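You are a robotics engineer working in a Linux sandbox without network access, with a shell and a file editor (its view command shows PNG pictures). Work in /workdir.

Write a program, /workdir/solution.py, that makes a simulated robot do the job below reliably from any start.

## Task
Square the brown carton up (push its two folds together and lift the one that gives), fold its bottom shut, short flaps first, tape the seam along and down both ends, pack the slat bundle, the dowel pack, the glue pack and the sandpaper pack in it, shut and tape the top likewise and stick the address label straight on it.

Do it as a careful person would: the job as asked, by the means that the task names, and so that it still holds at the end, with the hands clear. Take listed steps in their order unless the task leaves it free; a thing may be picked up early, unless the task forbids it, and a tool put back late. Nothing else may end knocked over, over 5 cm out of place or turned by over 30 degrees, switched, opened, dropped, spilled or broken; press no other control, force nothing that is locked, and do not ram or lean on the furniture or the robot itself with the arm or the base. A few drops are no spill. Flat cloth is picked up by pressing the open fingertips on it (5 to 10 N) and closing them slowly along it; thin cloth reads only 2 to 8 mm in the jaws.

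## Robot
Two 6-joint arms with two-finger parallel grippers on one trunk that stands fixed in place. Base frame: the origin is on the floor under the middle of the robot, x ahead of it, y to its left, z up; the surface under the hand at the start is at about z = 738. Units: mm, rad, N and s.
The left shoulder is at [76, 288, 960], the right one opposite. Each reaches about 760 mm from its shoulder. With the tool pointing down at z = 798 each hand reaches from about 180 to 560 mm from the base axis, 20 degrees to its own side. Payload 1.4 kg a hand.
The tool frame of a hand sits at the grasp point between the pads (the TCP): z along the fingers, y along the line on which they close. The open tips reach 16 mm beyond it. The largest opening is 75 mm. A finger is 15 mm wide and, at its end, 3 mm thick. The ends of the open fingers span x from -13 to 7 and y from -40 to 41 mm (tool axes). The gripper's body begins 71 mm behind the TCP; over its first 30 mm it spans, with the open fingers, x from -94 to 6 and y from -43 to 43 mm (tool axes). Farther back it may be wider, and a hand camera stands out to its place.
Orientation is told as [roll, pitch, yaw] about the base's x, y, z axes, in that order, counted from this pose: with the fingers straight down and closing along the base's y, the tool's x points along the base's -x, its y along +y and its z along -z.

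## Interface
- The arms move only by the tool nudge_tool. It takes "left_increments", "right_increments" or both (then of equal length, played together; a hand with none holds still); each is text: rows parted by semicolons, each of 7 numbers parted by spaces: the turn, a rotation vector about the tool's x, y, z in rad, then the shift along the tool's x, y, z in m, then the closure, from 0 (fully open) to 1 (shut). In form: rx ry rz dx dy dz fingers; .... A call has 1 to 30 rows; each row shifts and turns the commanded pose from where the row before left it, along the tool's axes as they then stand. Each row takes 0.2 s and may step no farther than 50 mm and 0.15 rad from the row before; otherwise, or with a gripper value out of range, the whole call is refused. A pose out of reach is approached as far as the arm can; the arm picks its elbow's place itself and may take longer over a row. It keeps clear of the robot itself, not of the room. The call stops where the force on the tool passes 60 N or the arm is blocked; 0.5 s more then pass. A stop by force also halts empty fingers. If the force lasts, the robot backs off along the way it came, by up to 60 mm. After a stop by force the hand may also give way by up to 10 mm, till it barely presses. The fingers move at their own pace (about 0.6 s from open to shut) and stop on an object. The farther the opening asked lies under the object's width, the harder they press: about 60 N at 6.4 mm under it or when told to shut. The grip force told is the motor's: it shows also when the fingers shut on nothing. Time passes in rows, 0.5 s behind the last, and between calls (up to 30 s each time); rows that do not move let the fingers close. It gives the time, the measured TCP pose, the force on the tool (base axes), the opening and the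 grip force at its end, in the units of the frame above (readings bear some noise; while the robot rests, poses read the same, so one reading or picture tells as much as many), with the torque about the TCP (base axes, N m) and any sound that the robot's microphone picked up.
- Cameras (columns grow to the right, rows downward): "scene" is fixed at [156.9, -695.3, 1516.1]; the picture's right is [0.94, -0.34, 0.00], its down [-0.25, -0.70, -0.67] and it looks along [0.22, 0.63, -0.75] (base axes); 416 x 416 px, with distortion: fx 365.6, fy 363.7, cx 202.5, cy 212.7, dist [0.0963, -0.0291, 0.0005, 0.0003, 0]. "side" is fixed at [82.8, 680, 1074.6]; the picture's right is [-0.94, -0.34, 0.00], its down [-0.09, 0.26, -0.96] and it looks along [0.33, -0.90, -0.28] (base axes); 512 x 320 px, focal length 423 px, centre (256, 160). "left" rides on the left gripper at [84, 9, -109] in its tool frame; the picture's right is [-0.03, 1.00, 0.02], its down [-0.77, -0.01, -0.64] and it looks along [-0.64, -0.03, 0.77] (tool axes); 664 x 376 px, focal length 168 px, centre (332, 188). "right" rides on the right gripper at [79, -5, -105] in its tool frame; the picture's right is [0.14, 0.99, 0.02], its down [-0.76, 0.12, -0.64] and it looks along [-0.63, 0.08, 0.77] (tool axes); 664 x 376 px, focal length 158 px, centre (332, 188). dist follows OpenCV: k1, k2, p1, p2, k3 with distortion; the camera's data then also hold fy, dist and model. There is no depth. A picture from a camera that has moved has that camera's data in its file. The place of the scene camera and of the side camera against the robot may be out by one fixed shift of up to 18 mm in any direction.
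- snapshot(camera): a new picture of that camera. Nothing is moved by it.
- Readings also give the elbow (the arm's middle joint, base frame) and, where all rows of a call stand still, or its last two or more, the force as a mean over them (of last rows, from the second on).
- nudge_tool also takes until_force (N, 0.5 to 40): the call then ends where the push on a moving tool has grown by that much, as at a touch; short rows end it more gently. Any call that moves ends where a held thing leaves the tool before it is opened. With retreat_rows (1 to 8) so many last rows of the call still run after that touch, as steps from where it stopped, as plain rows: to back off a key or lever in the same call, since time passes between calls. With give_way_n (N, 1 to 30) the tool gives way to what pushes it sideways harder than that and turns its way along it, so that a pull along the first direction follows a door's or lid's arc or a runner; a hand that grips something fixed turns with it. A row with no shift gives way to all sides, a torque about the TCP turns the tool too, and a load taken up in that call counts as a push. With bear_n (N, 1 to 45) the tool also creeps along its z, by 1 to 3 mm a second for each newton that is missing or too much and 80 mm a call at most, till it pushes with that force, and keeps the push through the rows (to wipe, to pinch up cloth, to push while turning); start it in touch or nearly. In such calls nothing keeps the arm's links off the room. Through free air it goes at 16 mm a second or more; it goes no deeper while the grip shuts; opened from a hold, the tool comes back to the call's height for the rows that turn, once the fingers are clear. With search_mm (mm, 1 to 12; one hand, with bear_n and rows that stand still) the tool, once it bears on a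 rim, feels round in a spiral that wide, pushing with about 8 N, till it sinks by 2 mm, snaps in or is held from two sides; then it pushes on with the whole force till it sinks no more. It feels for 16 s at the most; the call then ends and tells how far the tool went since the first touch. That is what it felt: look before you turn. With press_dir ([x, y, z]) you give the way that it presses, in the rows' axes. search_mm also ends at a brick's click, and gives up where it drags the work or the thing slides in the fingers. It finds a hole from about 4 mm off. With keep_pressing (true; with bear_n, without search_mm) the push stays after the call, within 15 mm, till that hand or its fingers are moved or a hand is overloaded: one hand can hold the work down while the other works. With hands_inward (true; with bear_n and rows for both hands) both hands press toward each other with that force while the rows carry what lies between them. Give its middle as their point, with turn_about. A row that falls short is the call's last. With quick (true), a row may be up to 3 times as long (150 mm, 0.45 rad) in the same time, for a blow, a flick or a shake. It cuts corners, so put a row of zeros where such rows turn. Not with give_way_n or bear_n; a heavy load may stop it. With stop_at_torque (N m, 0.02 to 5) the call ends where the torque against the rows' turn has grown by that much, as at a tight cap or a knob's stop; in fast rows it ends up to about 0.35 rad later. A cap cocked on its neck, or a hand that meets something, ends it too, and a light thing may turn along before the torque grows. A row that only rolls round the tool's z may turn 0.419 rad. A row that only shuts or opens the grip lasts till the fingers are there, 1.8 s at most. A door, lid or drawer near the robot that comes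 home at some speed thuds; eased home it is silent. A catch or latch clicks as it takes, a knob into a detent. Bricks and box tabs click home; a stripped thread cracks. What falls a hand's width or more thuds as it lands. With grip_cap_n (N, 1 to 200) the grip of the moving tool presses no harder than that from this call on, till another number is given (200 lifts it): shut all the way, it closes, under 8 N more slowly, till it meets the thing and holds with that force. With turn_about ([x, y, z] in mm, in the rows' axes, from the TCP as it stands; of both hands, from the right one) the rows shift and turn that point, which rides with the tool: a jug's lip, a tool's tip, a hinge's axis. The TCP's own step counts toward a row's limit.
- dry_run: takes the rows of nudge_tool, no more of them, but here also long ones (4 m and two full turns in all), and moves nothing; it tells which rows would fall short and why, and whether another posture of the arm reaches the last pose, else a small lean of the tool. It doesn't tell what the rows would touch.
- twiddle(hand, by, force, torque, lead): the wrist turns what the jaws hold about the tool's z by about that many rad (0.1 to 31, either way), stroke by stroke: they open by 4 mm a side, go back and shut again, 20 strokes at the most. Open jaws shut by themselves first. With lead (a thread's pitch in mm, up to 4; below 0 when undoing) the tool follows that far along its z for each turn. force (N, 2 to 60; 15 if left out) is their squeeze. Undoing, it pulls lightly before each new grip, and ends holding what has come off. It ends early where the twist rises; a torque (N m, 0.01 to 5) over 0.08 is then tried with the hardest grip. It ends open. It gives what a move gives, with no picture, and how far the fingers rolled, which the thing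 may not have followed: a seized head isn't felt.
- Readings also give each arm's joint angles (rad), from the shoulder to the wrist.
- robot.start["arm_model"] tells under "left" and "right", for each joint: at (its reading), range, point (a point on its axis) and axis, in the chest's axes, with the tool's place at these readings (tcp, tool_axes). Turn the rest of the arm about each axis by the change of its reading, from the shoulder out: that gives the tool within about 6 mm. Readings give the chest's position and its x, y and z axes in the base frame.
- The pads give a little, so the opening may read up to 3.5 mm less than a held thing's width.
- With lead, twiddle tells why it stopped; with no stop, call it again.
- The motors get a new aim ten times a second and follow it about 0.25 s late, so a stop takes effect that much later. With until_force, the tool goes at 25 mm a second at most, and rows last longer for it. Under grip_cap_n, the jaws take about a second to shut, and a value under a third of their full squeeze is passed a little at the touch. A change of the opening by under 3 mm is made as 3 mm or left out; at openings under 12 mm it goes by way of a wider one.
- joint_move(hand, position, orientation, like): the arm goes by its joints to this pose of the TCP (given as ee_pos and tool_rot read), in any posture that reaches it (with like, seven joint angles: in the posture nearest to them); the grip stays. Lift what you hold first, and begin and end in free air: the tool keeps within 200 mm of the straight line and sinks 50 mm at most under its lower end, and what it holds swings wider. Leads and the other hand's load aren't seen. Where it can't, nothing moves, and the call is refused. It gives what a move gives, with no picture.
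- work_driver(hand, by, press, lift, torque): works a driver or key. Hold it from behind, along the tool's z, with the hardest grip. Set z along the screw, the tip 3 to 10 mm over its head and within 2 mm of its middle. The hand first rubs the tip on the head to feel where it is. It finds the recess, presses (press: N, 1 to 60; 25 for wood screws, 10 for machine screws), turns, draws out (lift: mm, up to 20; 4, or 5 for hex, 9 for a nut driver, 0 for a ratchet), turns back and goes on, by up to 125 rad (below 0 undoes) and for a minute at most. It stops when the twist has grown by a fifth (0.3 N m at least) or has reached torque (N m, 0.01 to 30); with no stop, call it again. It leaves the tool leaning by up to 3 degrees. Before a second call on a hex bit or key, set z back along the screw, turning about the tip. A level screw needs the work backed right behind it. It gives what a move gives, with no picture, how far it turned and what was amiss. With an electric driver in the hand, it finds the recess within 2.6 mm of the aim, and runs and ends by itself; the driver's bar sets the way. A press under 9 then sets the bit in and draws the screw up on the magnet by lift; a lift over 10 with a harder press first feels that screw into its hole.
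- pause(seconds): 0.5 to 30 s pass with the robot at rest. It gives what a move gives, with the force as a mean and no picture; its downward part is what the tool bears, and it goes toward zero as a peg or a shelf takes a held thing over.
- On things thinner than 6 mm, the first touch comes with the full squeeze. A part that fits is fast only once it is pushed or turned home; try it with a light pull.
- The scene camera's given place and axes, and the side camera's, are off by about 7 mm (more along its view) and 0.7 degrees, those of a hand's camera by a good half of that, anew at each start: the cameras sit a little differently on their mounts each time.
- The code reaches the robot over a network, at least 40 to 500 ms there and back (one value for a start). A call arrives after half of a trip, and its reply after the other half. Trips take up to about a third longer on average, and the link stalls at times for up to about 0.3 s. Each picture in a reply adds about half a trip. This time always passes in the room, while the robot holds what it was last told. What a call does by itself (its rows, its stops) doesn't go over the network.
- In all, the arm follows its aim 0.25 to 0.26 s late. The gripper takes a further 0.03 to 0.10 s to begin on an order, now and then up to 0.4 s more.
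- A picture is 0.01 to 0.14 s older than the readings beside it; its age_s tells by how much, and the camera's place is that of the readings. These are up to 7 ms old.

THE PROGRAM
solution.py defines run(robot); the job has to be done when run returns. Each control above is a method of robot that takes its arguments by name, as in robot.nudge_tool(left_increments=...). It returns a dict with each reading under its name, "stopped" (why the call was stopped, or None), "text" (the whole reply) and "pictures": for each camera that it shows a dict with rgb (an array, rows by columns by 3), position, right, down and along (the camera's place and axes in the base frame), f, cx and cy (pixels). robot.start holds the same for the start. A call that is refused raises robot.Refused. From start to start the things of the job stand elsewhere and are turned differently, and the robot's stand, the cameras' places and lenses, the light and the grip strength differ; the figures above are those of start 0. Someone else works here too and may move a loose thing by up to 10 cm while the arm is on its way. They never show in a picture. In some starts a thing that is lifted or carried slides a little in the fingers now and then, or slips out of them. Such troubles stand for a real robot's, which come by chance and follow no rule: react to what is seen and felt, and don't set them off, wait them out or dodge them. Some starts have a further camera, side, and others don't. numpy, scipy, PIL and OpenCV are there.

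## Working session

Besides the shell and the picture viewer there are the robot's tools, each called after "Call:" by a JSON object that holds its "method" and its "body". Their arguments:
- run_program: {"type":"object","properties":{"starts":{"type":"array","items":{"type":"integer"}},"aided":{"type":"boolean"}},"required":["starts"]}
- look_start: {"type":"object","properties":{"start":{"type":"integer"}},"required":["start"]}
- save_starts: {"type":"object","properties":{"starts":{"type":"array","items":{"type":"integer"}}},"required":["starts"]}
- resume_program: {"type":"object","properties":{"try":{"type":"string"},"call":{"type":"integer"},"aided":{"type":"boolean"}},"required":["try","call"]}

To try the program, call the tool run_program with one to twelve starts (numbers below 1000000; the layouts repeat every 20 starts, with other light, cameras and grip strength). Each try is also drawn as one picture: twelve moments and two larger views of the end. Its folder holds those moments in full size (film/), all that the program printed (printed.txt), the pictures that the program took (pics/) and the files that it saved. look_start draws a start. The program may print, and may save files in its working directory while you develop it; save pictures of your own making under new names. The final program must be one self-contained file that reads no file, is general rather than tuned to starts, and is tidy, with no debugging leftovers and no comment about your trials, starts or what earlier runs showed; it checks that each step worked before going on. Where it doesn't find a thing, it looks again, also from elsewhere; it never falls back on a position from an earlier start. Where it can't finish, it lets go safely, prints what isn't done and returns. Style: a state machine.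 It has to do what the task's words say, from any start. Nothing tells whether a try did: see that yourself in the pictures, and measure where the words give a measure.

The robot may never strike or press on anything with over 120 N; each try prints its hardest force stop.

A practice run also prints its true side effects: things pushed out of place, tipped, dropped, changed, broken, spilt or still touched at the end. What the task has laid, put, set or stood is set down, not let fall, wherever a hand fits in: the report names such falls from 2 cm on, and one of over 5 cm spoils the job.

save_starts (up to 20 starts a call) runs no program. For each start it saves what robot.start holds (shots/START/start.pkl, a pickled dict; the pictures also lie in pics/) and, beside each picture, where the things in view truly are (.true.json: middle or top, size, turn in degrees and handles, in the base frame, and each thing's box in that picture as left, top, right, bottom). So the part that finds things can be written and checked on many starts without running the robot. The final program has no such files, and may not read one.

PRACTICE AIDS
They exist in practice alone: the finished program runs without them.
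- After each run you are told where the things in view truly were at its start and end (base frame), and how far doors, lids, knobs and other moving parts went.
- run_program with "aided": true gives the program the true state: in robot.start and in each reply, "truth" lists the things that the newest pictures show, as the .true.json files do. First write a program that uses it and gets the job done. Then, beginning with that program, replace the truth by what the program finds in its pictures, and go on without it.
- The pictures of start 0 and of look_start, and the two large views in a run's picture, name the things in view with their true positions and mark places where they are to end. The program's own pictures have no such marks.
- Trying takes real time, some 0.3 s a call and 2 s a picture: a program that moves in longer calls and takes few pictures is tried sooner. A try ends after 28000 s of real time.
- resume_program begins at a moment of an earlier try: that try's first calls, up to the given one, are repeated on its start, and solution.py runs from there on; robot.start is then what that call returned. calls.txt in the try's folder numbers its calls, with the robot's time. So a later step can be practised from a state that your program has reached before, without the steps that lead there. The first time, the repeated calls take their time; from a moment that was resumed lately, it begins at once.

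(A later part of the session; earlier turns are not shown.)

```bash
cd /workdir/dev; sed -n 420,810p job.py
```

```text
    def crease(self, sides):
        """Bends one of these flaps over between the fingers. The other hand keeps short flaps that stand up out of its way."""
        arms, carton = self.arms, self.carton
        holding = min(carton.flap0, carton.flap2) < rad(84) and tuple(sides) == LONG
        lying = frame((0, 0, 0), turn(EY, rad(47)) @ DOWN) @ placed(52, 0, 26)
        holds = np.array([placed(0, aside, -6) @ about(2, rad(heading + flip)) @ about(0, rad(roll)) @ lying for aside in (0, -25, 25)
                          for heading in (0, -12, 12) for flip in (0, 180) for roll in (0, -15, 15)])
        tries = []
        for last in (75, 60, 48, 40):
            for side, hand in itertools.product(sides, HANDS):
                angles = np.linspace(carton.angle(side), rad(last), 5)
                stages = [carton.folded(SHORT if side in LONG else [], SQUARE).folded([side], angle) for angle in np.r_[angles[0], angles, 0.55 * angles[-1]]]
                scenes = [self.around() + stage.boxes([side]) for stage in stages]
                options = {hand: Options(self.pinch_way(carton.hinge(side, np.r_[angles, 0.55 * angles[-1]]), FLAP_GRIPS[side][:, None])[:, [*range(6), 7]], 4)}
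                if holding:
                    hold_path = [shifted(top_of(carton) @ holds, up * EZ) for up in (0, 0, 0, 0, 130, 130, 130)]
                    options[OTHER[hand]] = Options(np.stack(hold_path, 1), liking=-np.abs(holds[:, 1, :3]) @ (6, 0, 6))
                    scenes = [self.around() + stage.boxes([side, *SHORT]) for stage in stages]
                tries.append((choose(options, scenes)[0], last, side, hand, options, scenes))
            if max(t[0] for t in tries) >= 14:
                break
        _, last, side, hand, options, scenes = max(tries, key=lambda t: t[0])
        ways = self.plan(options, scenes, "crease a flap")
        grip, holder = FLAP_GRIPS[side][ways[hand]], OTHER[hand]

        def bend(first, last, force=5.0):
            flaps = self.carton.hinge(side, np.radians(np.linspace(first, last, 2 + int(abs(last - first) / 4))))
            arms.move({hand: [leaning(hand, flap @ grip, -force * EZ, torque=-0.04 * force * flap[:3, 1]) for flap in flaps]})

        if holding:
            arms.grip(holder, 0)
            self.go({holder: options[holder].poses[ways[holder], -1], hand: options[hand].poses[ways[hand], 0]})
        self.pinch(hand, lambda: self.pinch_way(self.carton.hinge(side, vec(self.carton.angle(side))), grip), 40)
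        if holding:
            hold = top_of(self.carton) @ holds[ways[holder]]
            arms.move({holder: [shifted(hold, 60 * EZ), leaning(holder, hold, -4 * EZ, (-52, 0, -26))]}, step=12)
        bend(math.degrees(self.carton.angle(side)), last / 2)
        if holding:
            arms.move({holder: [hold, shifted(hold, 130 * EZ)]}, step=20)
        bend(last / 2, last)
        arms.wait(3)
        bend(last, 0.55 * last, 0)
        self.carton = self.carton.folded([side], rad(0.55 * last)).folded(SHORT if holding else [], rad(86))
        self.release(hand)

    # ------------------------------------------------------------ taping
    def ready_gun(self):
        """Turns the gun on the table till the hand can take it the way round that taping needs."""
        if apart(self.carton.place(), self.places["work"]) >= 45:
            return self.stand_up
        gun = self.things["tape gun"]
        self.examine(gun)
        scene = self.scene(gun)
        ready = lambda poses: rate("right", Options(shifted(poses[:, None] @ TAPING_GRIP, vec(0, 110)[:, None] * EZ), 40), [scene] * 2)
        if ready(gun.pose[None])[0] >= 12:
            return self.tape
        goals = shifted(gun.pose @ about(2, np.radians(range(-130, 131, 10))),
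                        vec(*itertools.product(range(-160, 161, 40), range(-160, 161, 40), [0]))[:, None]).reshape(-1, 4, 4)
        goals = goals[self.is_free(gun, goals, self.work_zones(), 25)]
        self.shift_gun(goals[ready(goals) >= 24])
        return self.ready_gun

    def shift_gun(self, goals):
        """Moves the gun close over the table to the nearest of these goals that it can get to."""
        gun = self.things["tape gun"]
        grips = np.vstack([GUN_GRIPS, [TAPING_GRIP]])
        ways = np.array([[blend(gun.pose, goal, s) for s in np.linspace(0, 1, 9)] for goal in goals]).reshape(-1, 9, 4, 4)
        cost = np.array([apart(gun.pose, goal) / 25 for goal in goals]) + 15 * ~self.is_free(gun, ways[:, 1:-1], margin=8).all(1)
        if not len(goals):
            raise Trouble("there is no room to turn the tape gun")
        options = self.carry_options(gun, grips, grips[:, 0, 3] / 6 - 40 * np.abs(grips[:, 1, 2]) - cost[:, None], goals, 55)["right"]
        goal, grip = divmod(self.plan({"right": options}, [self.scene(gun)] * 4, "move the tape gun")["right"], len(grips))
        rise = 15 if self.is_free(gun, ways[goal, 1:-1], margin=8).all() else 100
        self.pick(gun, "right", grips[grip], rise)
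        self.gun_home = gun.pose if self.gun_home is None else self.gun_home
        self.arms.move({"right": shifted(ways[goal] @ self.held["right"][1], rise * EZ)}, step=15)
        self.put_down("right", goals[goal], rise)

    def tape(self):
        """Runs a strip up the right end and along the seam to past its middle, while the left hand holds the flaps down."""
        arms, gun = self.arms, self.things["tape gun"]
        shut = lambda: self.carton.folded(range(4), SQUARE)
        way = self.plan(taping_options(self.carton), [self.around(gun) + shut().boxes()] * 5, "tape the seam")["left"]
        holding = lambda: taping_options(self.carton)["left"].poses[way, 0]
        self.pick(gun, "right", TAPING_GRIP, 110)
        self.gun_home = gun.pose if self.gun_home is None else self.gun_home
        grip = self.held["right"][1]
        arms.grip("left", WIDEST)
        self.go({"right": gun_poses(self.carton, [(180, -20, 45)], grip)[0], "left": shifted(holding(), 80 * EZ)})
        self.glance()
        hold, spring = holding(), 0 if self.is_shut() else 6
        arms.move({"left": [shifted(hold, 65 * EZ)] + [leaning("left", hold, -force * EZ, TIP) for force in (spring, 14)]}, step=12)
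        if abs(arms.tip("left")[2] - top_of(self.carton)[2, 3]) > 20:
            raise Trouble("the fingers don't hold the flaps down")
        self.carton = shut()
        self.glance()
        top, roller, trim = top_of(self.carton), (inverse(grip) @ ROLLER)[:3, 3], np.zeros(3)
        for row in UP_THE_WALL + ALONG_THE_TOP:
            pose, push = shifted(gun_poses(self.carton, [row], grip)[0], top[:3, :3] @ trim), top[:3, :3] @ (row[3], 0, row[4])
            arms.move({"right": leaning("right", pose, push, roller), "left": leaning("left", hold, push * (-0.8, -0.8, 0) - 14 * EZ, TIP)}, step=10)
            miss = apply(inverse(top) @ arms.pose("right"), roller) - (row[0], 0, row[1])
            trim = np.clip((miss[0] if row[3] and row[1] < -20 else trim[0], trim[1] - 0.6 * miss[1], miss[2] if row[4] else trim[2]),
                           (-9, -20, -9), (6, 20, 6))
            LOG("     roll", row[:2], apply(inverse(top) @ arms.pose("right"), roller), trim, apply(inverse(top), arms.tip("left")))
            if row[4] and miss[2] < -18:
                arms.move({"right": [shifted(arms.pose("right"), top[:3, :3] @ (12, 0, up)) for up in (0, 70)]}, step=10)
                break
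        arms.move({"left": [hold, shifted(hold, 70 * EZ)]})
        self.go({"right": shifted(gun.pose @ grip, 110 * EZ)})
        self.put_down("right", gun.pose)
        return self.check_tape

    def is_shut(self):
        return min(self.carton.flap1, self.carton.flap3) > rad(80)

    def check_tape(self):
        """Looks for tape from the middle of the seam to down the right end; it is redder than the card beside it."""
        self.inspect()
        if not self.is_shut():
            return self.fold_long
        top, eyes = top_of(self.carton), []
        way, aside = np.meshgrid((10, 30, 50, 70, 90, 110, 138, 158), (-10, -5, 0, 5, 10, -50, -42, 42, 50))
        seen = taped = np.zeros(way.shape[1], bool)
        while len(eyes) < 3 and not taped.all():
            self.take_view("right", apply(top, (100, 0, -15)), (230, 340), unlike=eyes, facing=top[:3, 0])
            view = self.arms.look("right")
            pixels = view.project(apply(top, np.stack([np.minimum(way, 124), aside, np.minimum(124 - way, 0)], -1)))
            redness, shown = view.colours(pixels) @ (1, 0, -1), view.shows(pixels).all(0)
            seen, taped = seen | shown, taped | shown & (np.median(redness[:5], 0) - np.median(redness[5:], 0) > 0.18)
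            eyes.append(view.pose[:3, 3])
            LOG("   tape", 100 * (np.median(redness[:5], 0) - np.median(redness[5:], 0)), "unseen", (~shown).sum(), apply(inverse(top), eyes[-1]), "BARE" * int((seen & ~taped).any()))
        bare = seen & ~taped
        self.visits["strip", self.strips] += 1
        if bare.any() and self.visits["strip", self.strips] < 4:
            return self.ready_gun
        if bare.any():
            print("Not done: a strip of tape has a gap.")
        self.strips += 1
        return {2: self.tip_over, 4: self.return_gun}.get(self.strips, self.turn_round)

    def turn_round(self):
        """Turns the shut carton, stroke by stroke, till its other end is on the right."""
        goal = self.places["work"] @ about(2, math.pi)
        if apart(self.carton.place(), goal) < 35:
            self.carton = self.carton.moved(self.carton.place() @ about(2, math.pi))
            return self.ready_gun
        left = wrap(yaw_of(goal) - self.carton.yaw)
        self.slide_carton(goal @ about(2, left / math.ceil(abs(left) / rad(100) + 1e-6) - left))
        return self.turn_round

    def return_gun(self):
        gun = self.things["tape gun"]
        self.examine(gun)
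        if apart(gun.pose, self.gun_home) < 35:
            return self.take_label
        self.shift_gun(shifted(self.gun_home @ about(2, np.radians((0, -6, 6))), vec((0, 0, 0), (-12, 0, 0))[:, None]).reshape(-1, 4, 4))
        return self.return_gun

    # ------------------------------------------------------------ turning over and packing
    def tip_over(self):
        """Lifts the carton by its ends, off its middle, between the pads of the lower fingers, so that it swings onto its side."""
        arms, carton = self.arms, self.carton
        if carton.other_flaps:
            return self.stand_up
        point = lambda h, out, ahead, up: apply(self.carton.place(), (-SIDE[h] * (124 + out), ahead, up))
        lying = lambda c: Carton(0, 0, self.floor, 0, SQUARE, other_flaps=SQUARE).moved(c.place() @ placed(0, -12, 0))
        inward, options = {h: SIDE[h] * carton.place()[:3, 0] for h in HANDS}, {}
        for h in HANDS:
            (_, across, along), upright = (inward[h] @ TURNS).T, TURNS[:, 2, 1]
            turns = TURNS[(along > 0.55) & (np.abs(upright) > 0.75) & (upright * across > 0.3) & (np.abs(across) < 0.58)]
            options[h] = Options(tips_at([point(h, *step) for step in TIPPING], turns, lower_pad(turns)), WIDEST, touching=3)
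        scenes = [self.scene()] * 2 + [self.around()] * 3 + [self.around() + lying(carton).boxes()] * 2
        turns = {h: options[h].poses[way, 0, :3, :3] for h, way in self.plan(options, scenes, "turn the carton over").items()}
        poses = lambda steps, force=0.0: {h: [self.touching(h, turns[h], point(h, *step), force * inward[h], lower_pad(turns[h])) for step in steps]
                                          for h in HANDS}
        span = lambda: -sum(apply(arms.pose(h), lower_pad(turns[h])) @ inward[h] for h in HANDS)
        for hand in HANDS:
            arms.grip(hand, WIDEST)
        self.go({h: path[0] for h, path in poses(TIPPING[:1]).items()})
        self.glance()
        arms.move(poses(TIPPING[:2]), step=10)
        arms.move(poses(TIPPING[1:2], 4.5), step=8)
        length = span()
        arms.move(poses(TIPPING[2:3], 4.5), step=4)
        PEEK(self, "scene"); LOG("   span", length, span())
        if span() < length - 10:
            raise Trouble("the carton has slipped out")
        arms.move(poses(TIPPING[3:6], 4.5), step=5)
        PEEK(self, "scene")
        arms.move(poses(TIPPING[5:]), step=8)
        self.carton = lying(self.carton)
        self.inspect()
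        return self.tip_over

    def slot_for(self, pack):
        """Two rows of two layers, the flat packs below."""
        layer, row = divmod(PACKS.index(pack.name), 2)
        below = 2 * self.things[PACKS[row]].half[2] * layer
        return self.carton.place() @ placed(0, (-32, 31)[row], 9 + below + pack.half[2])

    def pack(self):
        waiting = [self.things[name] for name in PACKS if self.things[name] not in self.packed]
        if not waiting:
            return self.fold_short
        pack = waiting[0]
        grips, liking = pack_grips(pack)
        play = min(106 - pack.half[0], 22)
        ends = np.array([placed(along, 0, abs(tilt) / 3) @ about(0, rad(tilt)) @ about(2, end)
                         for along in (0, -play, play) for tilt in range(-12, 13, 4) for end in (0, math.pi)])
        liking = liking - 25 * np.abs(ends[:, 1:2, 2])
        rise = 2 * TOP + FLAP + 20 + pack.half[0] / 4 + pack.half[2] - (self.slot_for(pack)[2, 3] - self.floor)
        options, scenes = self.carry_options(pack, grips, liking, self.slot_for(pack) @ ends, rise), [self.scene(pack)] * 4
        hand = self.handiest(options, scenes)
        if rate(hand, options[hand], scenes).max() < ENOUGH and self.shift_pack(pack):
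            return self.pack
        end, grip = divmod(self.plan({hand: options[hand]}, scenes, f"pack the {pack.name}")[hand], len(grips))
        self.pick(pack, hand, grips[grip], 70)
        over = lambda: above(hand, self.slot_for(pack) @ ends[end] @ self.held[hand][1], rise)
        self.go({hand: over()})
        self.glance()
        self.arms.move({hand: over()})
        self.put_down(hand, self.slot_for(pack) @ ends[end], rise)
        self.packed.append(pack)
        if len(waiting) == 1:
            self.inspect()
        return self.pack

    # ------------------------------------------------------------ labelling
    def label_options(self, carton):
        """Every way to pinch the label with every spot for it: before it, at it, beyond and over the spot, at that and drawn out."""
        first = np.tile(self.things["label"].pose @ LABEL[0] @ LABEL_GRIPS, (len(LABEL_SPOTS), 1, 1))
        over, last = ((top_of(carton) @ LABEL_SPOTS[:, None] @ step @ LABEL_GRIPS).reshape(-1, 4, 4) for step in LAYING[[0, -1]])
        back = lambda T: shifted(T, T[:, :3, 2] * (-36, -36, 0))
        return Options(np.stack([back(first), first, over, last, back(last)], 1), 14, liking=np.tile(40 * LABEL_GRIPS[:, 0, 2], len(LABEL_SPOTS)))

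    def see_label(self, views, near):
        """The pose of the label where it lies on the carton, or None."""
        label, height = self.things["label"], near[2, 3] - 2 * LABEL[0][2, 3]
        guesses = [near @ placed(x, y, 0, rad(yaw)) for x in (0, -22, 22) for y in (0, -16, 16) for yaw in (0, -12, 12)]
        pose, _, fit = max((label.fit(views, height, *T[:2, 3], yaw_of(T)) for T in guesses), key=lambda found: found[2])
        LOG("   label", xyy(inverse(near) @ pose), "q%.2f" % fit, TRUE_LABEL(self, near, views))
        return pose @ LABEL[0] if fit > 0.2 else None

    def label_scenes(self, carton):
        label = self.things["label"]
        return [self.around(label) + [Solid(label.pose @ FEEDER[0], FEEDER[1])] + carton.boxes()] * 5

    def take_label(self):
        """Turns the carton so that the label can be laid on it, and takes the label off its feeder by the free end."""
        arms, label = self.arms, self.things["label"]
        self.examine(label)
        turned = [self.carton] + [self.carton.moved(self.places["work"] @ about(2, rad(angle))) for angle in (0, -30, -55, -80)]
        scores = [rate("right", self.label_options(carton), self.label_scenes(carton)).max() - 6 * (carton is not self.carton) for carton in turned]
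        LOG("   label", np.array(scores))
        if np.argmax(scores):
            self.slide_carton(turned[np.argmax(scores)].place())
            return self.take_label
        way = self.plan({"right": self.label_options(self.carton)}, self.label_scenes(self.carton), "take the label")["right"]
        poses = lambda: self.label_options(self.carton).poses[way]
        arms.grip("right", 30)
        self.go({"right": poses()[0]})
        arms.move({"right": poses()[:2]}, step=10)
        arms.grip("right", 0)
        PEEK(self, "right")
        arms.move({"right": shifted(poses()[1], vec(10, 125)[:, None] * EZ)}, step=8)
        self.label_way = way
        arms.carried["right"] = np.c_[apply(inverse(LABEL_GRIPS[way % len(LABEL_GRIPS)]), HANGING_LABEL), np.full(len(HANGING_LABEL), 12)]
        return self.lay_label

    def label_spot(self):
        return top_of(self.carton) @ LABEL_SPOTS[self.label_way // len(LABEL_GRIPS)]

    def lay_label(self):
        """Drags the hanging label flat onto a long flap, and sets it straight while it is still in the fingers."""
        arms, grip = self.arms, LABEL_GRIPS[self.label_way % len(LABEL_GRIPS)]
        self.go({"right": self.label_spot() @ LAYING[0] @ grip})
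        PEEK(self, "scene")
        self.inspect()
        spot = self.label_spot()
        arms.move({"right": spot @ LAYING @ grip}, step=6)
        arms.carried["right"] = NO_BALLS
        for _ in range(3):
            laid = self.see_label(self.views_of(spot[:3, 3], ["left"], (200, 300), [arms.look("right")]), spot)
            if laid is None:
                self.back_off("right")
                return self.take_label
            if abs(yaw_of(inverse(spot) @ laid)) < rad(1.5) and apart(laid, spot) < 9:
                break
            arms.move({"right": [blend(laid, spot, s) @ inverse(laid) @ arms.aimed["right"] for s in (0.5, 1)]}, step=4, rows=2)
        return self.press_label

    def press_label(self):
        """The left fingertips pin the label while the right hand lets go of it, and then press it down all over."""
        arms, spot, now = self.arms, self.label_spot(), self.arms.aimed["right"]
        drawn_out = shifted(now, now[:3, 2] * (-36, -36, 0))
        pressing = tips_at(apply(spot, [(50, 0, 70), (25, 0, 0), (25, 0, 0), (-42, 22, 0), (-42, -22, 0)]), TURNS)
        options = {"right": Options(np.array([[now, now, drawn_out] + [tool_pose("right", ASIDE)] * 2]), 12),
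                   "left": Options(pressing, liking=-10 * TURNS[:, 2, 2])}
        turn_left = TURNS[self.plan(options, [self.scene()] * 5, "press the label")["left"]]
        dab = lambda x, y, up, force=0: self.touching("left", turn_left, apply(spot, (x, y, up)), -force * EZ)
        arms.grip("left", 0)
        arms.travel("left", dab(50, 0, 70), self.scene())
        arms.move({"left": [dab(25, 0, 30), dab(25, 0, 0), dab(25, 0, 0, 6)]}, step=10)
        arms.grip("right", 12)
        arms.move({"right": drawn_out}, step=5)
        PEEK(self, "right")
        self.take_view("right", spot[:3, 3])
        arms.move({"left": [dab(x, y, up, force) for x, y in DABS for up, force in ((15, 0), (0, 0), (0, 6), (0, 6), (0, 0), (15, 0))][3:]
                   + [dab(0, 0, 70)]}, step=10, rows=2)
        self.label_laid = True
        return self.check_label

    def check_label(self):
        views = self.views_of(top_of(self.carton)[:3, 3], HANDS)
        self.see_carton(views, 30, 8)
        found = [T for T in (self.see_label(views, top_of(self.carton) @ spot) for spot in LABEL_SPOTS[::2]) if T is not None]
        if not any(abs(wrap(yaw_of(T) - self.carton.yaw, math.pi)) < rad(6) for T in found):
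            print("Not done: the label isn't seen to lie straight on the carton.")
        return self.withdraw

    # ------------------------------------------------------------ when a step hasn't worked, and at the end
    def let_go(self):
        """Puts down what the hands hold and draws them back."""
        arms = self.arms
        for hand in HANDS:
            if hand in self.held and not self.holds(hand):
                thing, grip = self.held[hand]
                fallen = arms.pose(hand) @ inverse(grip)
                thing.pose = placed(*fallen[:2, 3], thing.pose[2, 3], yaw_of(fallen))
                self.lost.append(thing)
                self.forget_load(hand)
            if hand not in self.held and arms.opening[hand] < 25 and arms.width(hand) > 1:
                arms.move({hand: arms.pose(hand)}, step=15)
                arms.grip(hand, min(arms.width(hand) + 25, WIDEST))
        for hand in HANDS:
            self.back_off(hand)
        for hand, (thing, grip) in list(self.held.items()):
            self.go({hand: shifted(thing.pose @ grip, 60 * EZ)})
            self.put_down(hand, thing.pose)

    def recover(self):
        """Lets go, looks how things stand now, and takes up the step that was broken off."""
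        if not self.carton:
            return self.interrupted
        self.let_go()
        self.inspect()
        while self.lost:
            thing = self.lost[-1]
            if self.interrupted == self.pack and covered(thing.pose[:3, 3], [self.footprint(self.carton)]):
                self.packed.append(thing)
            else:
                self.examine(thing)
            self.lost.pop()
        return self.interrupted

    def give_up(self):
        steps = (("squaring the carton", bool(self.carton) and abs(self.carton.shear) < rad(25)),
                 ("shutting and taping its bottom", self.strips >= 2), ("packing it", len(self.packed) == len(PACKS)),
                 ("shutting and taping its top", self.strips >= 4), ("sticking the label on", self.label_laid))
        print("Not done:", ", ".join(name for name, done in steps if not done) or "the last check")
        if self.carton:
            with contextlib.suppress(Trouble):
                self.let_go()
            with contextlib.suppress(Trouble):
                self.withdraw()

    def withdraw(self):
        self.go({hand: tool_pose(hand, HOME) for hand in HANDS})

    def advance(self, state):
        """Runs a state and gives the next one; None at the end."""
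        name = state.__name__
        self.visits[name] += 1
        if self.visits[name] > MOST_VISITS.get(name, 20) or self.setbacks[name] >= MOST_SETBACKS:
            return self.give_up
        try:
            return state()
        except Trouble as trouble:
            print(f"{name.replace('_', ' ')}: {trouble}")
            TROUBLE(self, name, trouble)
            self.setbacks[name] += 0.3 if isinstance(trouble, Moved) else 1
            if state != self.recover:
                self.interrupted = state
            return self.recover


def run(robot):
    job = Job(robot)
    state = job.survey
    while state:
        state = job.advance(state)
```

```bash
cd /workdir/dev; cat bench.py
```

```text
# ---------------------------------------------------------------- what is known of the bench, and skills for working at it
HOME = vec(-0.3, 0.0, 1.5, 1.2, 1.7, -0.2)
ASIDE = vec(-0.9, 0.0, 1.6, 1.2, 2.2, -0.2)
SURVEY = [HOME, (0.1, 0.5, 1.9, 1.3, 0.9, 1.1), (-0.5, 0.2, 2.2, 0.3, 1.1, 1.9), (0.1, 0.2, 2.3, -0.2, 1.3, 1.9),
          (0.5, 0.5, 1.4, 1.4, 2.1, 1.1), (-0.7, -0.1, 1.7, 1.3, 1.8, -0.4), (0.3, 0.6, 1.7, 1.1, 2.5, -1.6),
          (0.0, 0.2, 2.3, 1.0, 2.4, -1.8), (0.7, 0.1, 2.2, 1.4, 1.6, -1.8)]
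HEADINGS = {"tape gun": range(-90, 91, 10), "flat carton": range(-132, -47, 6), "label": range(-40, 41, 10),
            "leaflet": range(-21, 22, 3)}
GUN_BALLS = vec((-140, -17, 0, 18), (-110, -17, 0, 18), (-80, -17, 0, 18), (140, -49, 14, 15), (140, -49, -14, 15),
                (128, -20, 16, 10), (128, -20, -16, 10), (100, -25, -12, 17),
                *[(35 + 30 * math.cos(a), 9 + 30 * math.sin(a), 0, 29) for a in np.radians(range(0, 360, 60))])
GUN_WEIGHT, GUN_CENTRE = 4.5, vec(15, -5, 0)
GRAIN_DEPTH = 1.0                       # mm by which the table's grain seems to lie under its top
NEAR = 18.0                             # mm by which a thing may be off its expected place without a new plan


def balls_in_hand(thing, grip):
    """Balls that cover a held thing, in tool axes."""
    if thing.name == "tape gun":
        balls = GUN_BALLS
    else:
        (length, width), radius = thing.half[:2] - thing.half[2], thing.half[2]
        balls = vec(*[(x, y, 0, radius) for x in np.linspace(-length, length, 5) for y in (-width, width)])
    return np.column_stack([apply(inverse(grip), balls[:, :3]), balls[:, 3]])


def pack_grips(pack):
    """Tool poses in a pack's axes that take it by its width, and how much each is liked."""
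    grips, liking = [], []
    alongs = (0, -20, 20, -38, 38) if pack.half[0] > 80 else (0,)
    for along, pitch, roll, flip in itertools.product(alongs, (0, -15, 15, 30, 42, -30), (0, -12, 12), (0, 1)):
        R = placed(along, 0, 0, math.pi * flip) @ about(0, rad(roll)) @ about(1, -rad(pitch)) @ frame((0, 0, 0), DOWN)
        lowest = apply(R, [(x, y, 16) for x in (-13, 7) for y in (-35, 35)])[:, 2].min()
        grips.append(shifted(R, -2 * R[:3, 0] * EX + EZ * (max(5 - pack.half[2], pack.half[2] - 24) - lowest)))
        liking.append(-abs(pitch) / 8 - abs(roll) - abs(along) / 8)
    return np.array(grips), np.array(liking)


def pinches(half_width, depth):
    """Tool poses that pinch a sheet near its edge (x is the sheet's normal, z points over the edge)."""
    grips = []
    for slant, along, flip in itertools.product(np.radians(range(-90, 91, 15)), np.linspace(-half_width, half_width, 7), (1, -1)):
        fingers = vec(0, -math.sin(slant), -math.cos(slant))
        grip = frame((0, along, depth), aim(fingers, flip * np.cross(EX, fingers)))
        body = np.column_stack([apply(grip, HAND_BALLS[:, :3]), HAND_BALLS[:, 3]])
        if gap_to_box(body, frame((0, 0, depth - 100)), vec(0, half_width + 15, 114)).min() > 3:
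            grips.append(grip)
    return np.array(grips)


def above(hand, T, rise):
    """Tool poses over these. High up, the arm gets there only with the fingers leaning outward."""
    foot = placed(*np.moveaxis(T[..., :3, 3], -1, 0), np.arctan2(T[..., 1, 3] - 300 * SIDE[hand], T[..., 0, 3] - 60))
    along_jaws = rise * EZ - min(rise, 115) * T[..., 2:3, 1] * T[..., :3, 1]
    return shifted(foot @ about(1, -rad(max(rise - 115, 0) / 6)) @ inverse(foot) @ T, along_jaws)


def drawn_back(T, distance=55):
    return T @ placed(0, 0, -distance)


class Bench:
    def __init__(self, robot):
        self.arms = Arms(robot)
        self.table, self.floor = None, 740.0
        self.things, self.packed, self.lost = {}, [], []
        self.carton = self.last_seen = None
        self.clarity = 0.55             # how well the carton has fitted its pictures of late
        self.held = {}                  # hand: the thing and the tool's pose in its axes

    # ------------------------------------------------------------ room to move
    def around(self, *without):
        """Boxes for the table, the walls behind and beside it, and the things on it but the carton."""
        skipped = [*without, *self.packed, *(thing for thing, _ in self.held.values())]
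        boxes = [(self.table, TABLE_HALF * (3, 3, 1)), (self.table @ frame(TABLE_HALF * (2, 0, 0)), TABLE_HALF * (1, 3, 20)),
                 (self.table @ frame(TABLE_HALF * (0, -2.05, 0)), TABLE_HALF * (3, 1, 20))]
        return boxes + [box for thing in self.things.values() if thing not in skipped for box in thing.boxes()]

    def scene(self, *without):
        return self.around(*without) + self.carton.boxes()

    def on_table(self, points, margin=0.0):
        return covered(points, [(self.table, TABLE_HALF)], -margin)

    def plan(self, options, scenes, purpose):
        """The way for each hand that works. A hand that doesn't is taken out of the other's way."""
        score, ways = choose(options, scenes)
        if score < ENOUGH:
            raise Trouble(f"there is no room to {purpose}")
        for hand, way in ways.items():
            if OTHER[hand] not in ways:
                q = np.vstack([self.arms.joints(hand), joints_for(hand, options[hand].poses[way])[0]])
                self.make_way(OTHER[hand], arm_balls(hand, np.linspace(q[:-1], q[1:], 3).reshape(-1, 6), 40).reshape(1, -1, 4),
                              scenes[len(scenes) // 2] + scenes[-1])
        return ways

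    def handiest(self, options, scenes):
        return max(options, key=lambda h: rate(h, options[h], scenes).max())

    def make_way(self, hand, balls, boxes):
        own = self.arms.balls(hand)
        if (gap_between(own, balls)[0] < 70 or gap_to_boxes(own, boxes)[0] < 30) and not len(self.arms.carried[hand]):
            self.take_view(hand, self.carton.pose()[:3, 3], avoid=balls, boxes=boxes)

    def go(self, goals):
        """Takes the hands to free poses, one after the other."""
        arms = self.arms
        room = {h: arm_balls(h, joints_for(h, T)[0], arms.width(h), arms.carried[h]) for h, T in goals.items()}
        gap = lambda h: gap_between(room[h], arms.balls(OTHER[h]))[0]
        order = sorted(goals, key=gap, reverse=True)
        if gap(order[0]) < 15 or not arms.route(order[0], goals[order[0]], self.scene()):
            arms.travel(OTHER[order[0]], tool_pose(OTHER[order[0]], ASIDE), self.scene())
        for hand in order:
            arms.travel(hand, goals[hand], self.scene())

    def back_off(self, hand):
        """Draws a hand away from whatever it is close to."""
        T = self.arms.pose(hand)
        ways = np.array([unit(d) for d in itertools.product((-1, 0, 1), (-1, 0, 1), (0, 1, 3)) if any(d)] + [-T[:3, 2]])
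        poses = shifted(T, ways[:, None] * vec(20, 40, 60)[:, None])
        q, margin = joints_for(hand, poses)
        balls = arm_balls(hand, q.reshape(-1, 6), self.arms.width(hand), self.arms.carried[hand])
        gaps = np.min([gap_to_self(hand, balls), gap_between(balls, self.arms.balls(OTHER[hand])),
                       gap_to_boxes(balls, self.scene())], 0).reshape(-1, 3)
        merit = np.minimum(gaps, 30).sum(1) - 15 * ways @ T[:3, 2] + 2000 * np.minimum(margin.min(1) - 0.04, 0)
        self.arms.move({hand: [T, poses[merit.argmax(), -1]]}, step=15)

    # ------------------------------------------------------------ looking
    def take_stock(self, views):
        """Learns the arms' errors, the table and where everything lies from views of the whole table."""
        errors, height, _ = calibrate(views, self.arms.errors, self.floor, [match_marks], (20, 20, 8, 8, 3, 3, 1.5, 1.5, 1, 1))
        errors, height, _ = calibrate(views, errors, height, [match_grain], (6, 3, 2, 1, 1, 1))
        flat = self.find_all(views, find_table(views, height), ["tape gun", "flat carton"])["flat carton"]
        for tolerances in ((4, 2, 1, 1), (1, 0.5, 0.5, 0.5)):
            errors, height, share = calibrate(views, errors, height, [match_marks, match_grain], tolerances, flat.boxes())
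        if share < 0.4:
            raise Trouble("the views of the table don't agree")
        height += GRAIN_DEPTH
        self.table, self.floor = find_table(views, height), height
        self.things = self.find_all(views, self.table, KINDS)
        self.arms.errors = errors
        self.arms.aimed = {h: self.arms.pose(h) for h in HANDS}
        self.carton = self.last_seen = Carton(0, 0, height, 0, SQUARE, rad(88)).moved(self.things.pop("flat carton").pose)

    @staticmethod
    def find_all(views, table, names):
        """Finds the things one by one; of the packs, which are much alike, always the clearest first."""
        found, (ahead, aside, _) = {}, apply(inverse(table), MAP).transpose(2, 0, 1)
        while len(found) < len(names):
            waiting = [Thing(name) for name in names if name not in found]
            sightings = [(thing, thing.search(views, table, [box for other in found.values() for box in other.boxes()],
                                              {"leaflet": ahead > 0, "label": aside < 150}.get(thing.name, True),
                                              yaw_of(table) + np.radians(HEADINGS.get(thing.name, range(0, 180, 12)))))
                         for thing in (waiting if waiting[0].name in PACKS else waiting[:1])]
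            thing, sighting = max(sightings, key=lambda s: s[1][2])
            thing.pose, thing.half, thing.clarity = sighting
            if thing.clarity < 0.1:
                raise Trouble(f"the {thing.name} isn't found")
            found[thing.name] = thing
        return found

    def take_view(self, hand, target, distances=(290, 400), avoid=None, boxes=(), unlike=(), facing=EZ):
        """Takes a hand to where its camera sees the target's face, from another side than the cameras at unlike."""
        poses = viewpoints(target, distances)
        scores, q = rate(hand, Options(poses[:, None], self.arms.width(hand), touching=0), [self.around()]), joints_for(hand, poses)[0]
        poses, q = poses[scores >= 20], q[scores >= 20]
        if not len(q):
            raise Trouble(f"the {hand} camera can't get a view")
        balls, sights = arm_balls(hand, q, self.arms.width(hand)), (poses @ CAMERA)[:, :3, 3] - target
        others = [self.arms.balls(OTHER[hand])] + ([] if avoid is None else [avoid])
        gap = np.min([gap_between(balls, b) - 35 for b in others] + [gap_to_boxes(balls, [*self.scene(), *boxes])], 0)
        merit = np.minimum(gap, 40) - 2 * np.abs(q - self.arms.joints(hand)).max(1) + np.minimum(SIDE[hand] * poses[:, 1, 3] - 100, 0) / 12
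        sights /= np.linalg.norm(sights, axis=1, keepdims=True)
        merit += 80 * np.minimum(sights @ facing, 0.5)
        for eye in unlike:
            merit -= 20 * np.maximum(sights @ unit(eye - target), 0.3)
        self.arms.travel(hand, poses[merit.argmax()] if gap[merit.argmax()] > 5 else tool_pose(hand, ASIDE), self.scene())

    def views_of(self, target, hands, distances=(290, 400), views=()):
        """These views and one more from each of the hands, each from another side."""
        views = list(views)
        for hand in hands:
            if not len(self.arms.carried[hand]):
                self.take_view(hand, target, distances, unlike=[view.pose[:3, 3] for view in views])
                views.append(self.arms.look(hand))
        return views

    def see_carton(self, views, reach=10, tries=0, least=0.55):
        guesses = [self.carton]
        if reach > 100:
            guesses += [self.carton._replace(pitch=pitch, yaw=self.carton.yaw + rad(turned), shear=0.0)
                        for pitch, turned in ((0.0, 0), (0.0, 90), (SQUARE, 0), (SQUARE, 180))]
        fits = [guess.fit(views, reach, tries) for guess in guesses]
        if tries:
            fits.append(self.last_seen.fit(views, reach, tries // 2))
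        carton, fit = max(fits, key=lambda found: found[1] + 0.04 * (found is fits[0]))
        NOTE.append("q%.2f" % fit)
        if fit < least * self.clarity:
            return False
        self.carton = self.last_seen = carton
        self.clarity = np.clip(0.7 * self.clarity + 0.3 * fit, 0.4, 0.7)
        return True

    def inspect(self):
        """Looks the carton over from two sides, and from more, and farther afield, if that leaves doubt."""
        views = []
        for distances, *search in (((290, 400), 30, 8, 0.75), ((330, 460), 80, 30, 0.65), ((380, 520), 130, 25, 0.5)):
            views = self.views_of(self.carton.pose()[:3, 3], HANDS, distances, views)
            if self.see_carton(views, *search):
                return
        raise Trouble("the carton isn't found")

    def glance(self):
        """Looks at the carton from where the hands are, just before they touch it."""
        before = self.carton.pose()
        if not self.see_carton([self.arms.look(h) for h in HANDS]) or apart(before, self.carton.pose()) > NEAR:
            raise Moved("the carton has moved")

    def see_thing(self, thing, views, reach):
        others = [box for other in self.things.values() if other is not thing for box in other.boxes()] + [self.footprint(self.carton)]
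        yaws = yaw_of(thing.pose) + np.radians(range(-84, 85, 12) if thing.name in PACKS else range(-50, 51, 10))
        pose, half, fit = thing.fit(views, self.floor, *thing.pose[:2, 3], yaw_of(thing.pose))
        if fit < 0.7 * thing.clarity:
            pose, half, fit = thing.search(views, self.table, others, np.linalg.norm(MAP[..., :2] - thing.pose[:2, 3], axis=-1) < reach, yaws)
        NOTE.append("fit %.2f/%.2f" % (fit, thing.clarity))
        if fit > 0.55 * thing.clarity:
            thing.pose, thing.half = pose, half
        return fit > 0.55 * thing.clarity

    def examine(self, thing):
        """Finds a thing again from close by, or else from farther off."""
        hand, views = "left" if thing.pose[1, 3] > 0 else "right", []
        for distances, reach in (((200, 330), 130), ((300, 450), 250), ((350, 520), 700)):
            views = self.views_of(thing.pose[:3, 3], [hand] * 2, distances, views)
            if self.see_thing(thing, views, reach):
                return
        raise Trouble(f"the {thing.name} isn't found")

    def check_on(self, thing, hand):
        """Looks at a thing from over it, just before the hand touches it."""
        before = thing.pose
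        if not self.see_thing(thing, [self.arms.look(hand)], 130) or apart(before, thing.pose) > NEAR:
            thing.pose = before
            self.examine(thing)
            raise Moved(f"the {thing.name} has moved")

    @staticmethod
    def footprint(carton, margin=0.0):
        lying = carton.pitch > 1
        return carton.place(), vec(124 + 87 * abs(math.sin(carton.shear)), 136 if lying else 89, 0) + margin

    # ------------------------------------------------------------ pushing with the fingertips
    def plan_touch(self, points, scenes, purpose, turns=None):
        """How to turn the shut hands so that their fingertips can go through these points."""
        turns = turns or {h: TURNS for h in points}
        ways = self.plan({h: Options(tips_at(points[h], turns[h])) for h in points}, scenes, purpose)
        for hand in points:
            self.arms.grip(hand, 0)
        return {h: turns[h][way] for h, way in ways.items()}

    @staticmethod
    def touching(hand, R, point, force=(0, 0, 0), tip=TIP):
        return leaning(hand, frame(point - R @ tip, R), force, tip)

    @staticmethod
    def shove_options(start, goal, contacts, steepness):
        """For fingertips that push a thing along; a contact is a point of its side and the way out from there."""
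        stages = [(start, 22, 50), (start, 18, 0), (blend(start, goal, 0.5), 8, 0), (goal, 8, 0), (goal, 22, 50)]
        options = {}
        for h, (point, out) in contacts.items():
            turns = TURNS[(TURNS[:, 2, 2] < -steepness) & ((TURNS[:, :, 2] @ stages[2][0][:3, :3] @ out < 0.01) | (len(contacts) == 1))]
            options[h] = Options(tips_at([apply(T, point + gap * out + up * EZ) for T, gap, up in stages], turns), liking=-10 * turns[:, 2, 2])
        return options, [stage[0] for stage in stages]

    def feel_table(self, poses):
        """Lowers the fingertips to the table; poses gives each hand's pose at a height. Tells the heights at which they touch."""
        heights = {h: -9.0 for h in HANDS}
        for _ in range(2):
            self.arms.move({h: poses(h, heights[h] - 2) for h in HANDS}, step=10, rows=2)
            heights = {h: self.arms.tip(h)[2] - self.floor for h in HANDS}
        if max(heights.values()) > 12:
            raise Trouble("the fingers have come down on something")
        return heights

    def shove(self, start, goal, contacts, steepness, clamp, scene_at, check):
        """Pushes a thing along with fingertips. With a clamping force they go right down to the table."""
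        options, stages = self.shove_options(start, goal, contacts, steepness)
        ways = self.plan(options, [scene_at(T) for T in stages], "push it along")

        def pose(hand, T, gap, up=0.0, force=0.0):
            point, out = contacts[hand]
            tip = apply(T, point + gap * out + (up + table[hand]) * EZ)
            return self.touching(hand, options[hand].poses[ways[hand], 0, :3, :3], tip, -force * T[:3, :3] @ out)

        table = {h: 0.0 for h in HANDS}
        for hand in contacts:
            self.arms.grip(hand, 0)
        self.go({h: pose(h, start, 22, 50) for h in contacts})
        start = check()
        self.arms.move({h: pose(h, start, 18, 25) for h in contacts}, step=10)
        if clamp:
            table = self.feel_table(lambda h, up: pose(h, start, 18, up))
        way = [blend(start, goal, s) for s in np.linspace(0, 1 + 8 / apart(start, goal), 12)]
        for steps in ([(start, 18), (start, 3), *[(T, 3, 0, clamp) for T in way]], [(goal, 3), (goal, 18), (goal, 22, 50)]):
            self.arms.move({h: [pose(h, *step) for step in steps] for h in contacts}, step=10)

    def slide_carton(self, goal):
        """Slides the flat carton between two fingertips at its folds, or turns the shut one by its long walls."""
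        carton, start = self.carton, self.carton.place()
        if carton.pitch:
            choices = [{h: (vec(-SIDE[h] * 204, ahead, 0.5), -SIDE[h] * EX) for h in HANDS} for ahead in (0, 35, -35, 70, -70, 100, 115)]
        else:
            way, height = np.sign(wrap(yaw_of(goal) - carton.yaw)), top_of(carton)[2, 3] - self.floor - 25
            choices = [{h: (s * SIDE[h] * point + height * EZ, s * SIDE[h] * out) for h in HANDS} for s in (1, -1)
                       for point, out in ((vec(-80 * way, 89, 0), EY), (vec(124, 55 * way, 0), EX))]
        scene_at = lambda T: self.around() + carton.moved(T).boxes()

        def rating(place, contacts):
            options, stages = self.shove_options(start, place, contacts, 0.7)
            return min(choose(options, [scene_at(T) for T in stages])[0], 20)

        def check():
            self.glance()
            return self.carton.place()

        tries = []
        for place in (goal, blend(start, goal, 0.6), shifted(start, (goal - start)[:3, 3] * 0.4), blend(start, goal, 0.3)):
            tries += [(rating(place, contacts), place, contacts) for contacts in choices]
            score, place, contacts = max(tries, key=lambda t: t[0])
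            if score >= 12:
                break
        self.shove(start, place, contacts, 0.7, 4.0 if carton.pitch else 0.0, scene_at, check)
        self.carton = self.carton.moved(place)
        self.inspect()

    # ------------------------------------------------------------ picking up and putting down
    def carry_options(self, thing, grips, liking, goals, rise):
        """For each hand, every grip with every goal: over the thing, at it, over the goal and at that."""
        last = (goals[:, None] @ grips).reshape(-1, 4, 4)
        first, liking = np.tile(thing.pose @ grips, (len(goals), 1, 1)), np.broadcast_to(liking, (len(goals), len(grips))).ravel()
        return {h: Options(np.stack([above(h, first, 55), first, above(h, last, rise), last], 1), self.jaws_for(thing) - 8, liking=liking)
                for h in HANDS}

    @staticmethod
    def width_of(thing):
        return 2 * (GUN_HANDLE[1] if thing.name == "tape gun" else thing.half)[1]

    def jaws_for(self, thing):
        return min(self.width_of(thing) + 26, WIDEST)

    def holds(self, hand):
        return hand in self.held and abs(self.arms.width(hand) - self.width_of(self.held[hand][0])) < 10

    def pick(self, thing, hand, grip, rise):
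        arms = self.arms
        arms.grip(hand, self.jaws_for(thing))
        self.go({hand: shifted(thing.pose @ grip, 55 * EZ)})
        self.check_on(thing, hand)
        arms.move({hand: [shifted(thing.pose @ grip, up * EZ) for up in (45, 0)]}, step=12)
        arms.grip(hand, 0, 200 if thing.name == "tape gun" else 22)
        grip = inverse(thing.pose) @ blend(thing.pose @ grip, arms.pose(hand), 0.5)
        self.held[hand], arms.carried[hand] = (thing, grip), balls_in_hand(thing, grip)
        if thing.name == "tape gun":
            arms.weight[hand] = GUN_WEIGHT, apply(inverse(grip), GUN_CENTRE)
        if self.holds(hand):
            arms.move({hand: shifted(thing.pose @ grip, rise * EZ)}, step=12)
        if not self.holds(hand):
            raise Trouble(f"the {thing.name} isn't in the hand")

    def put_down(self, hand, goal, rise=55):
        """Lowers the held thing, which hangs over its goal, and lets go of it."""
        arms, (thing, grip) = self.arms, self.held[hand]
        if self.holds(hand):
            arms.move({hand: [above(hand, goal @ grip, up) for up in (min(rise, 115), 10, -3)]}, step=15, rows=3)
        if not self.holds(hand):
            raise Trouble(f"the {thing.name} has slipped out")
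        arms.weight[hand] = 0.0, TIP
        arms.move({hand: shifted(goal @ grip, -3 * EZ)}, rows=3)
        arms.grip(hand, min(arms.width(hand) + 14, WIDEST))
        self.forget_load(hand)
        thing.pose = goal
        arms.move({hand: [above(hand, goal @ grip, up) for up in (np.clip(rise, 55, 115), max(rise, 55))]}, step=20)

    def forget_load(self, hand):
        del self.held[hand]
        self.arms.carried[hand], self.arms.weight[hand] = NO_BALLS, (0.0, TIP)

    def is_free(self, thing, poses, zones=(), margin=22.0):
        """Whether the thing would lie on the table at these poses, off all other things and out of the zones."""
        boxes = thing.boxes(np.eye(4))
        spread = np.stack(np.meshgrid(np.linspace(-1, 1, 5), (-1, 1), 0), -1).reshape(-1, 3)
        rim = np.vstack([apply(part, spread * half) for part, half in boxes])
        points = rim @ poses[..., :3, :3].swapaxes(-1, -2) + poses[..., None, :3, 3]
        others = [box for other in self.things.values() if other is not thing for box in other.boxes()] + [self.footprint(self.carton)]
        borne = self.on_table(points[..., len(spread) * (len(boxes) > 1):, :], margin)
        return borne.all(-1) & ~(covered(points, others, margin) | covered(points, zones)).any(-1)
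```

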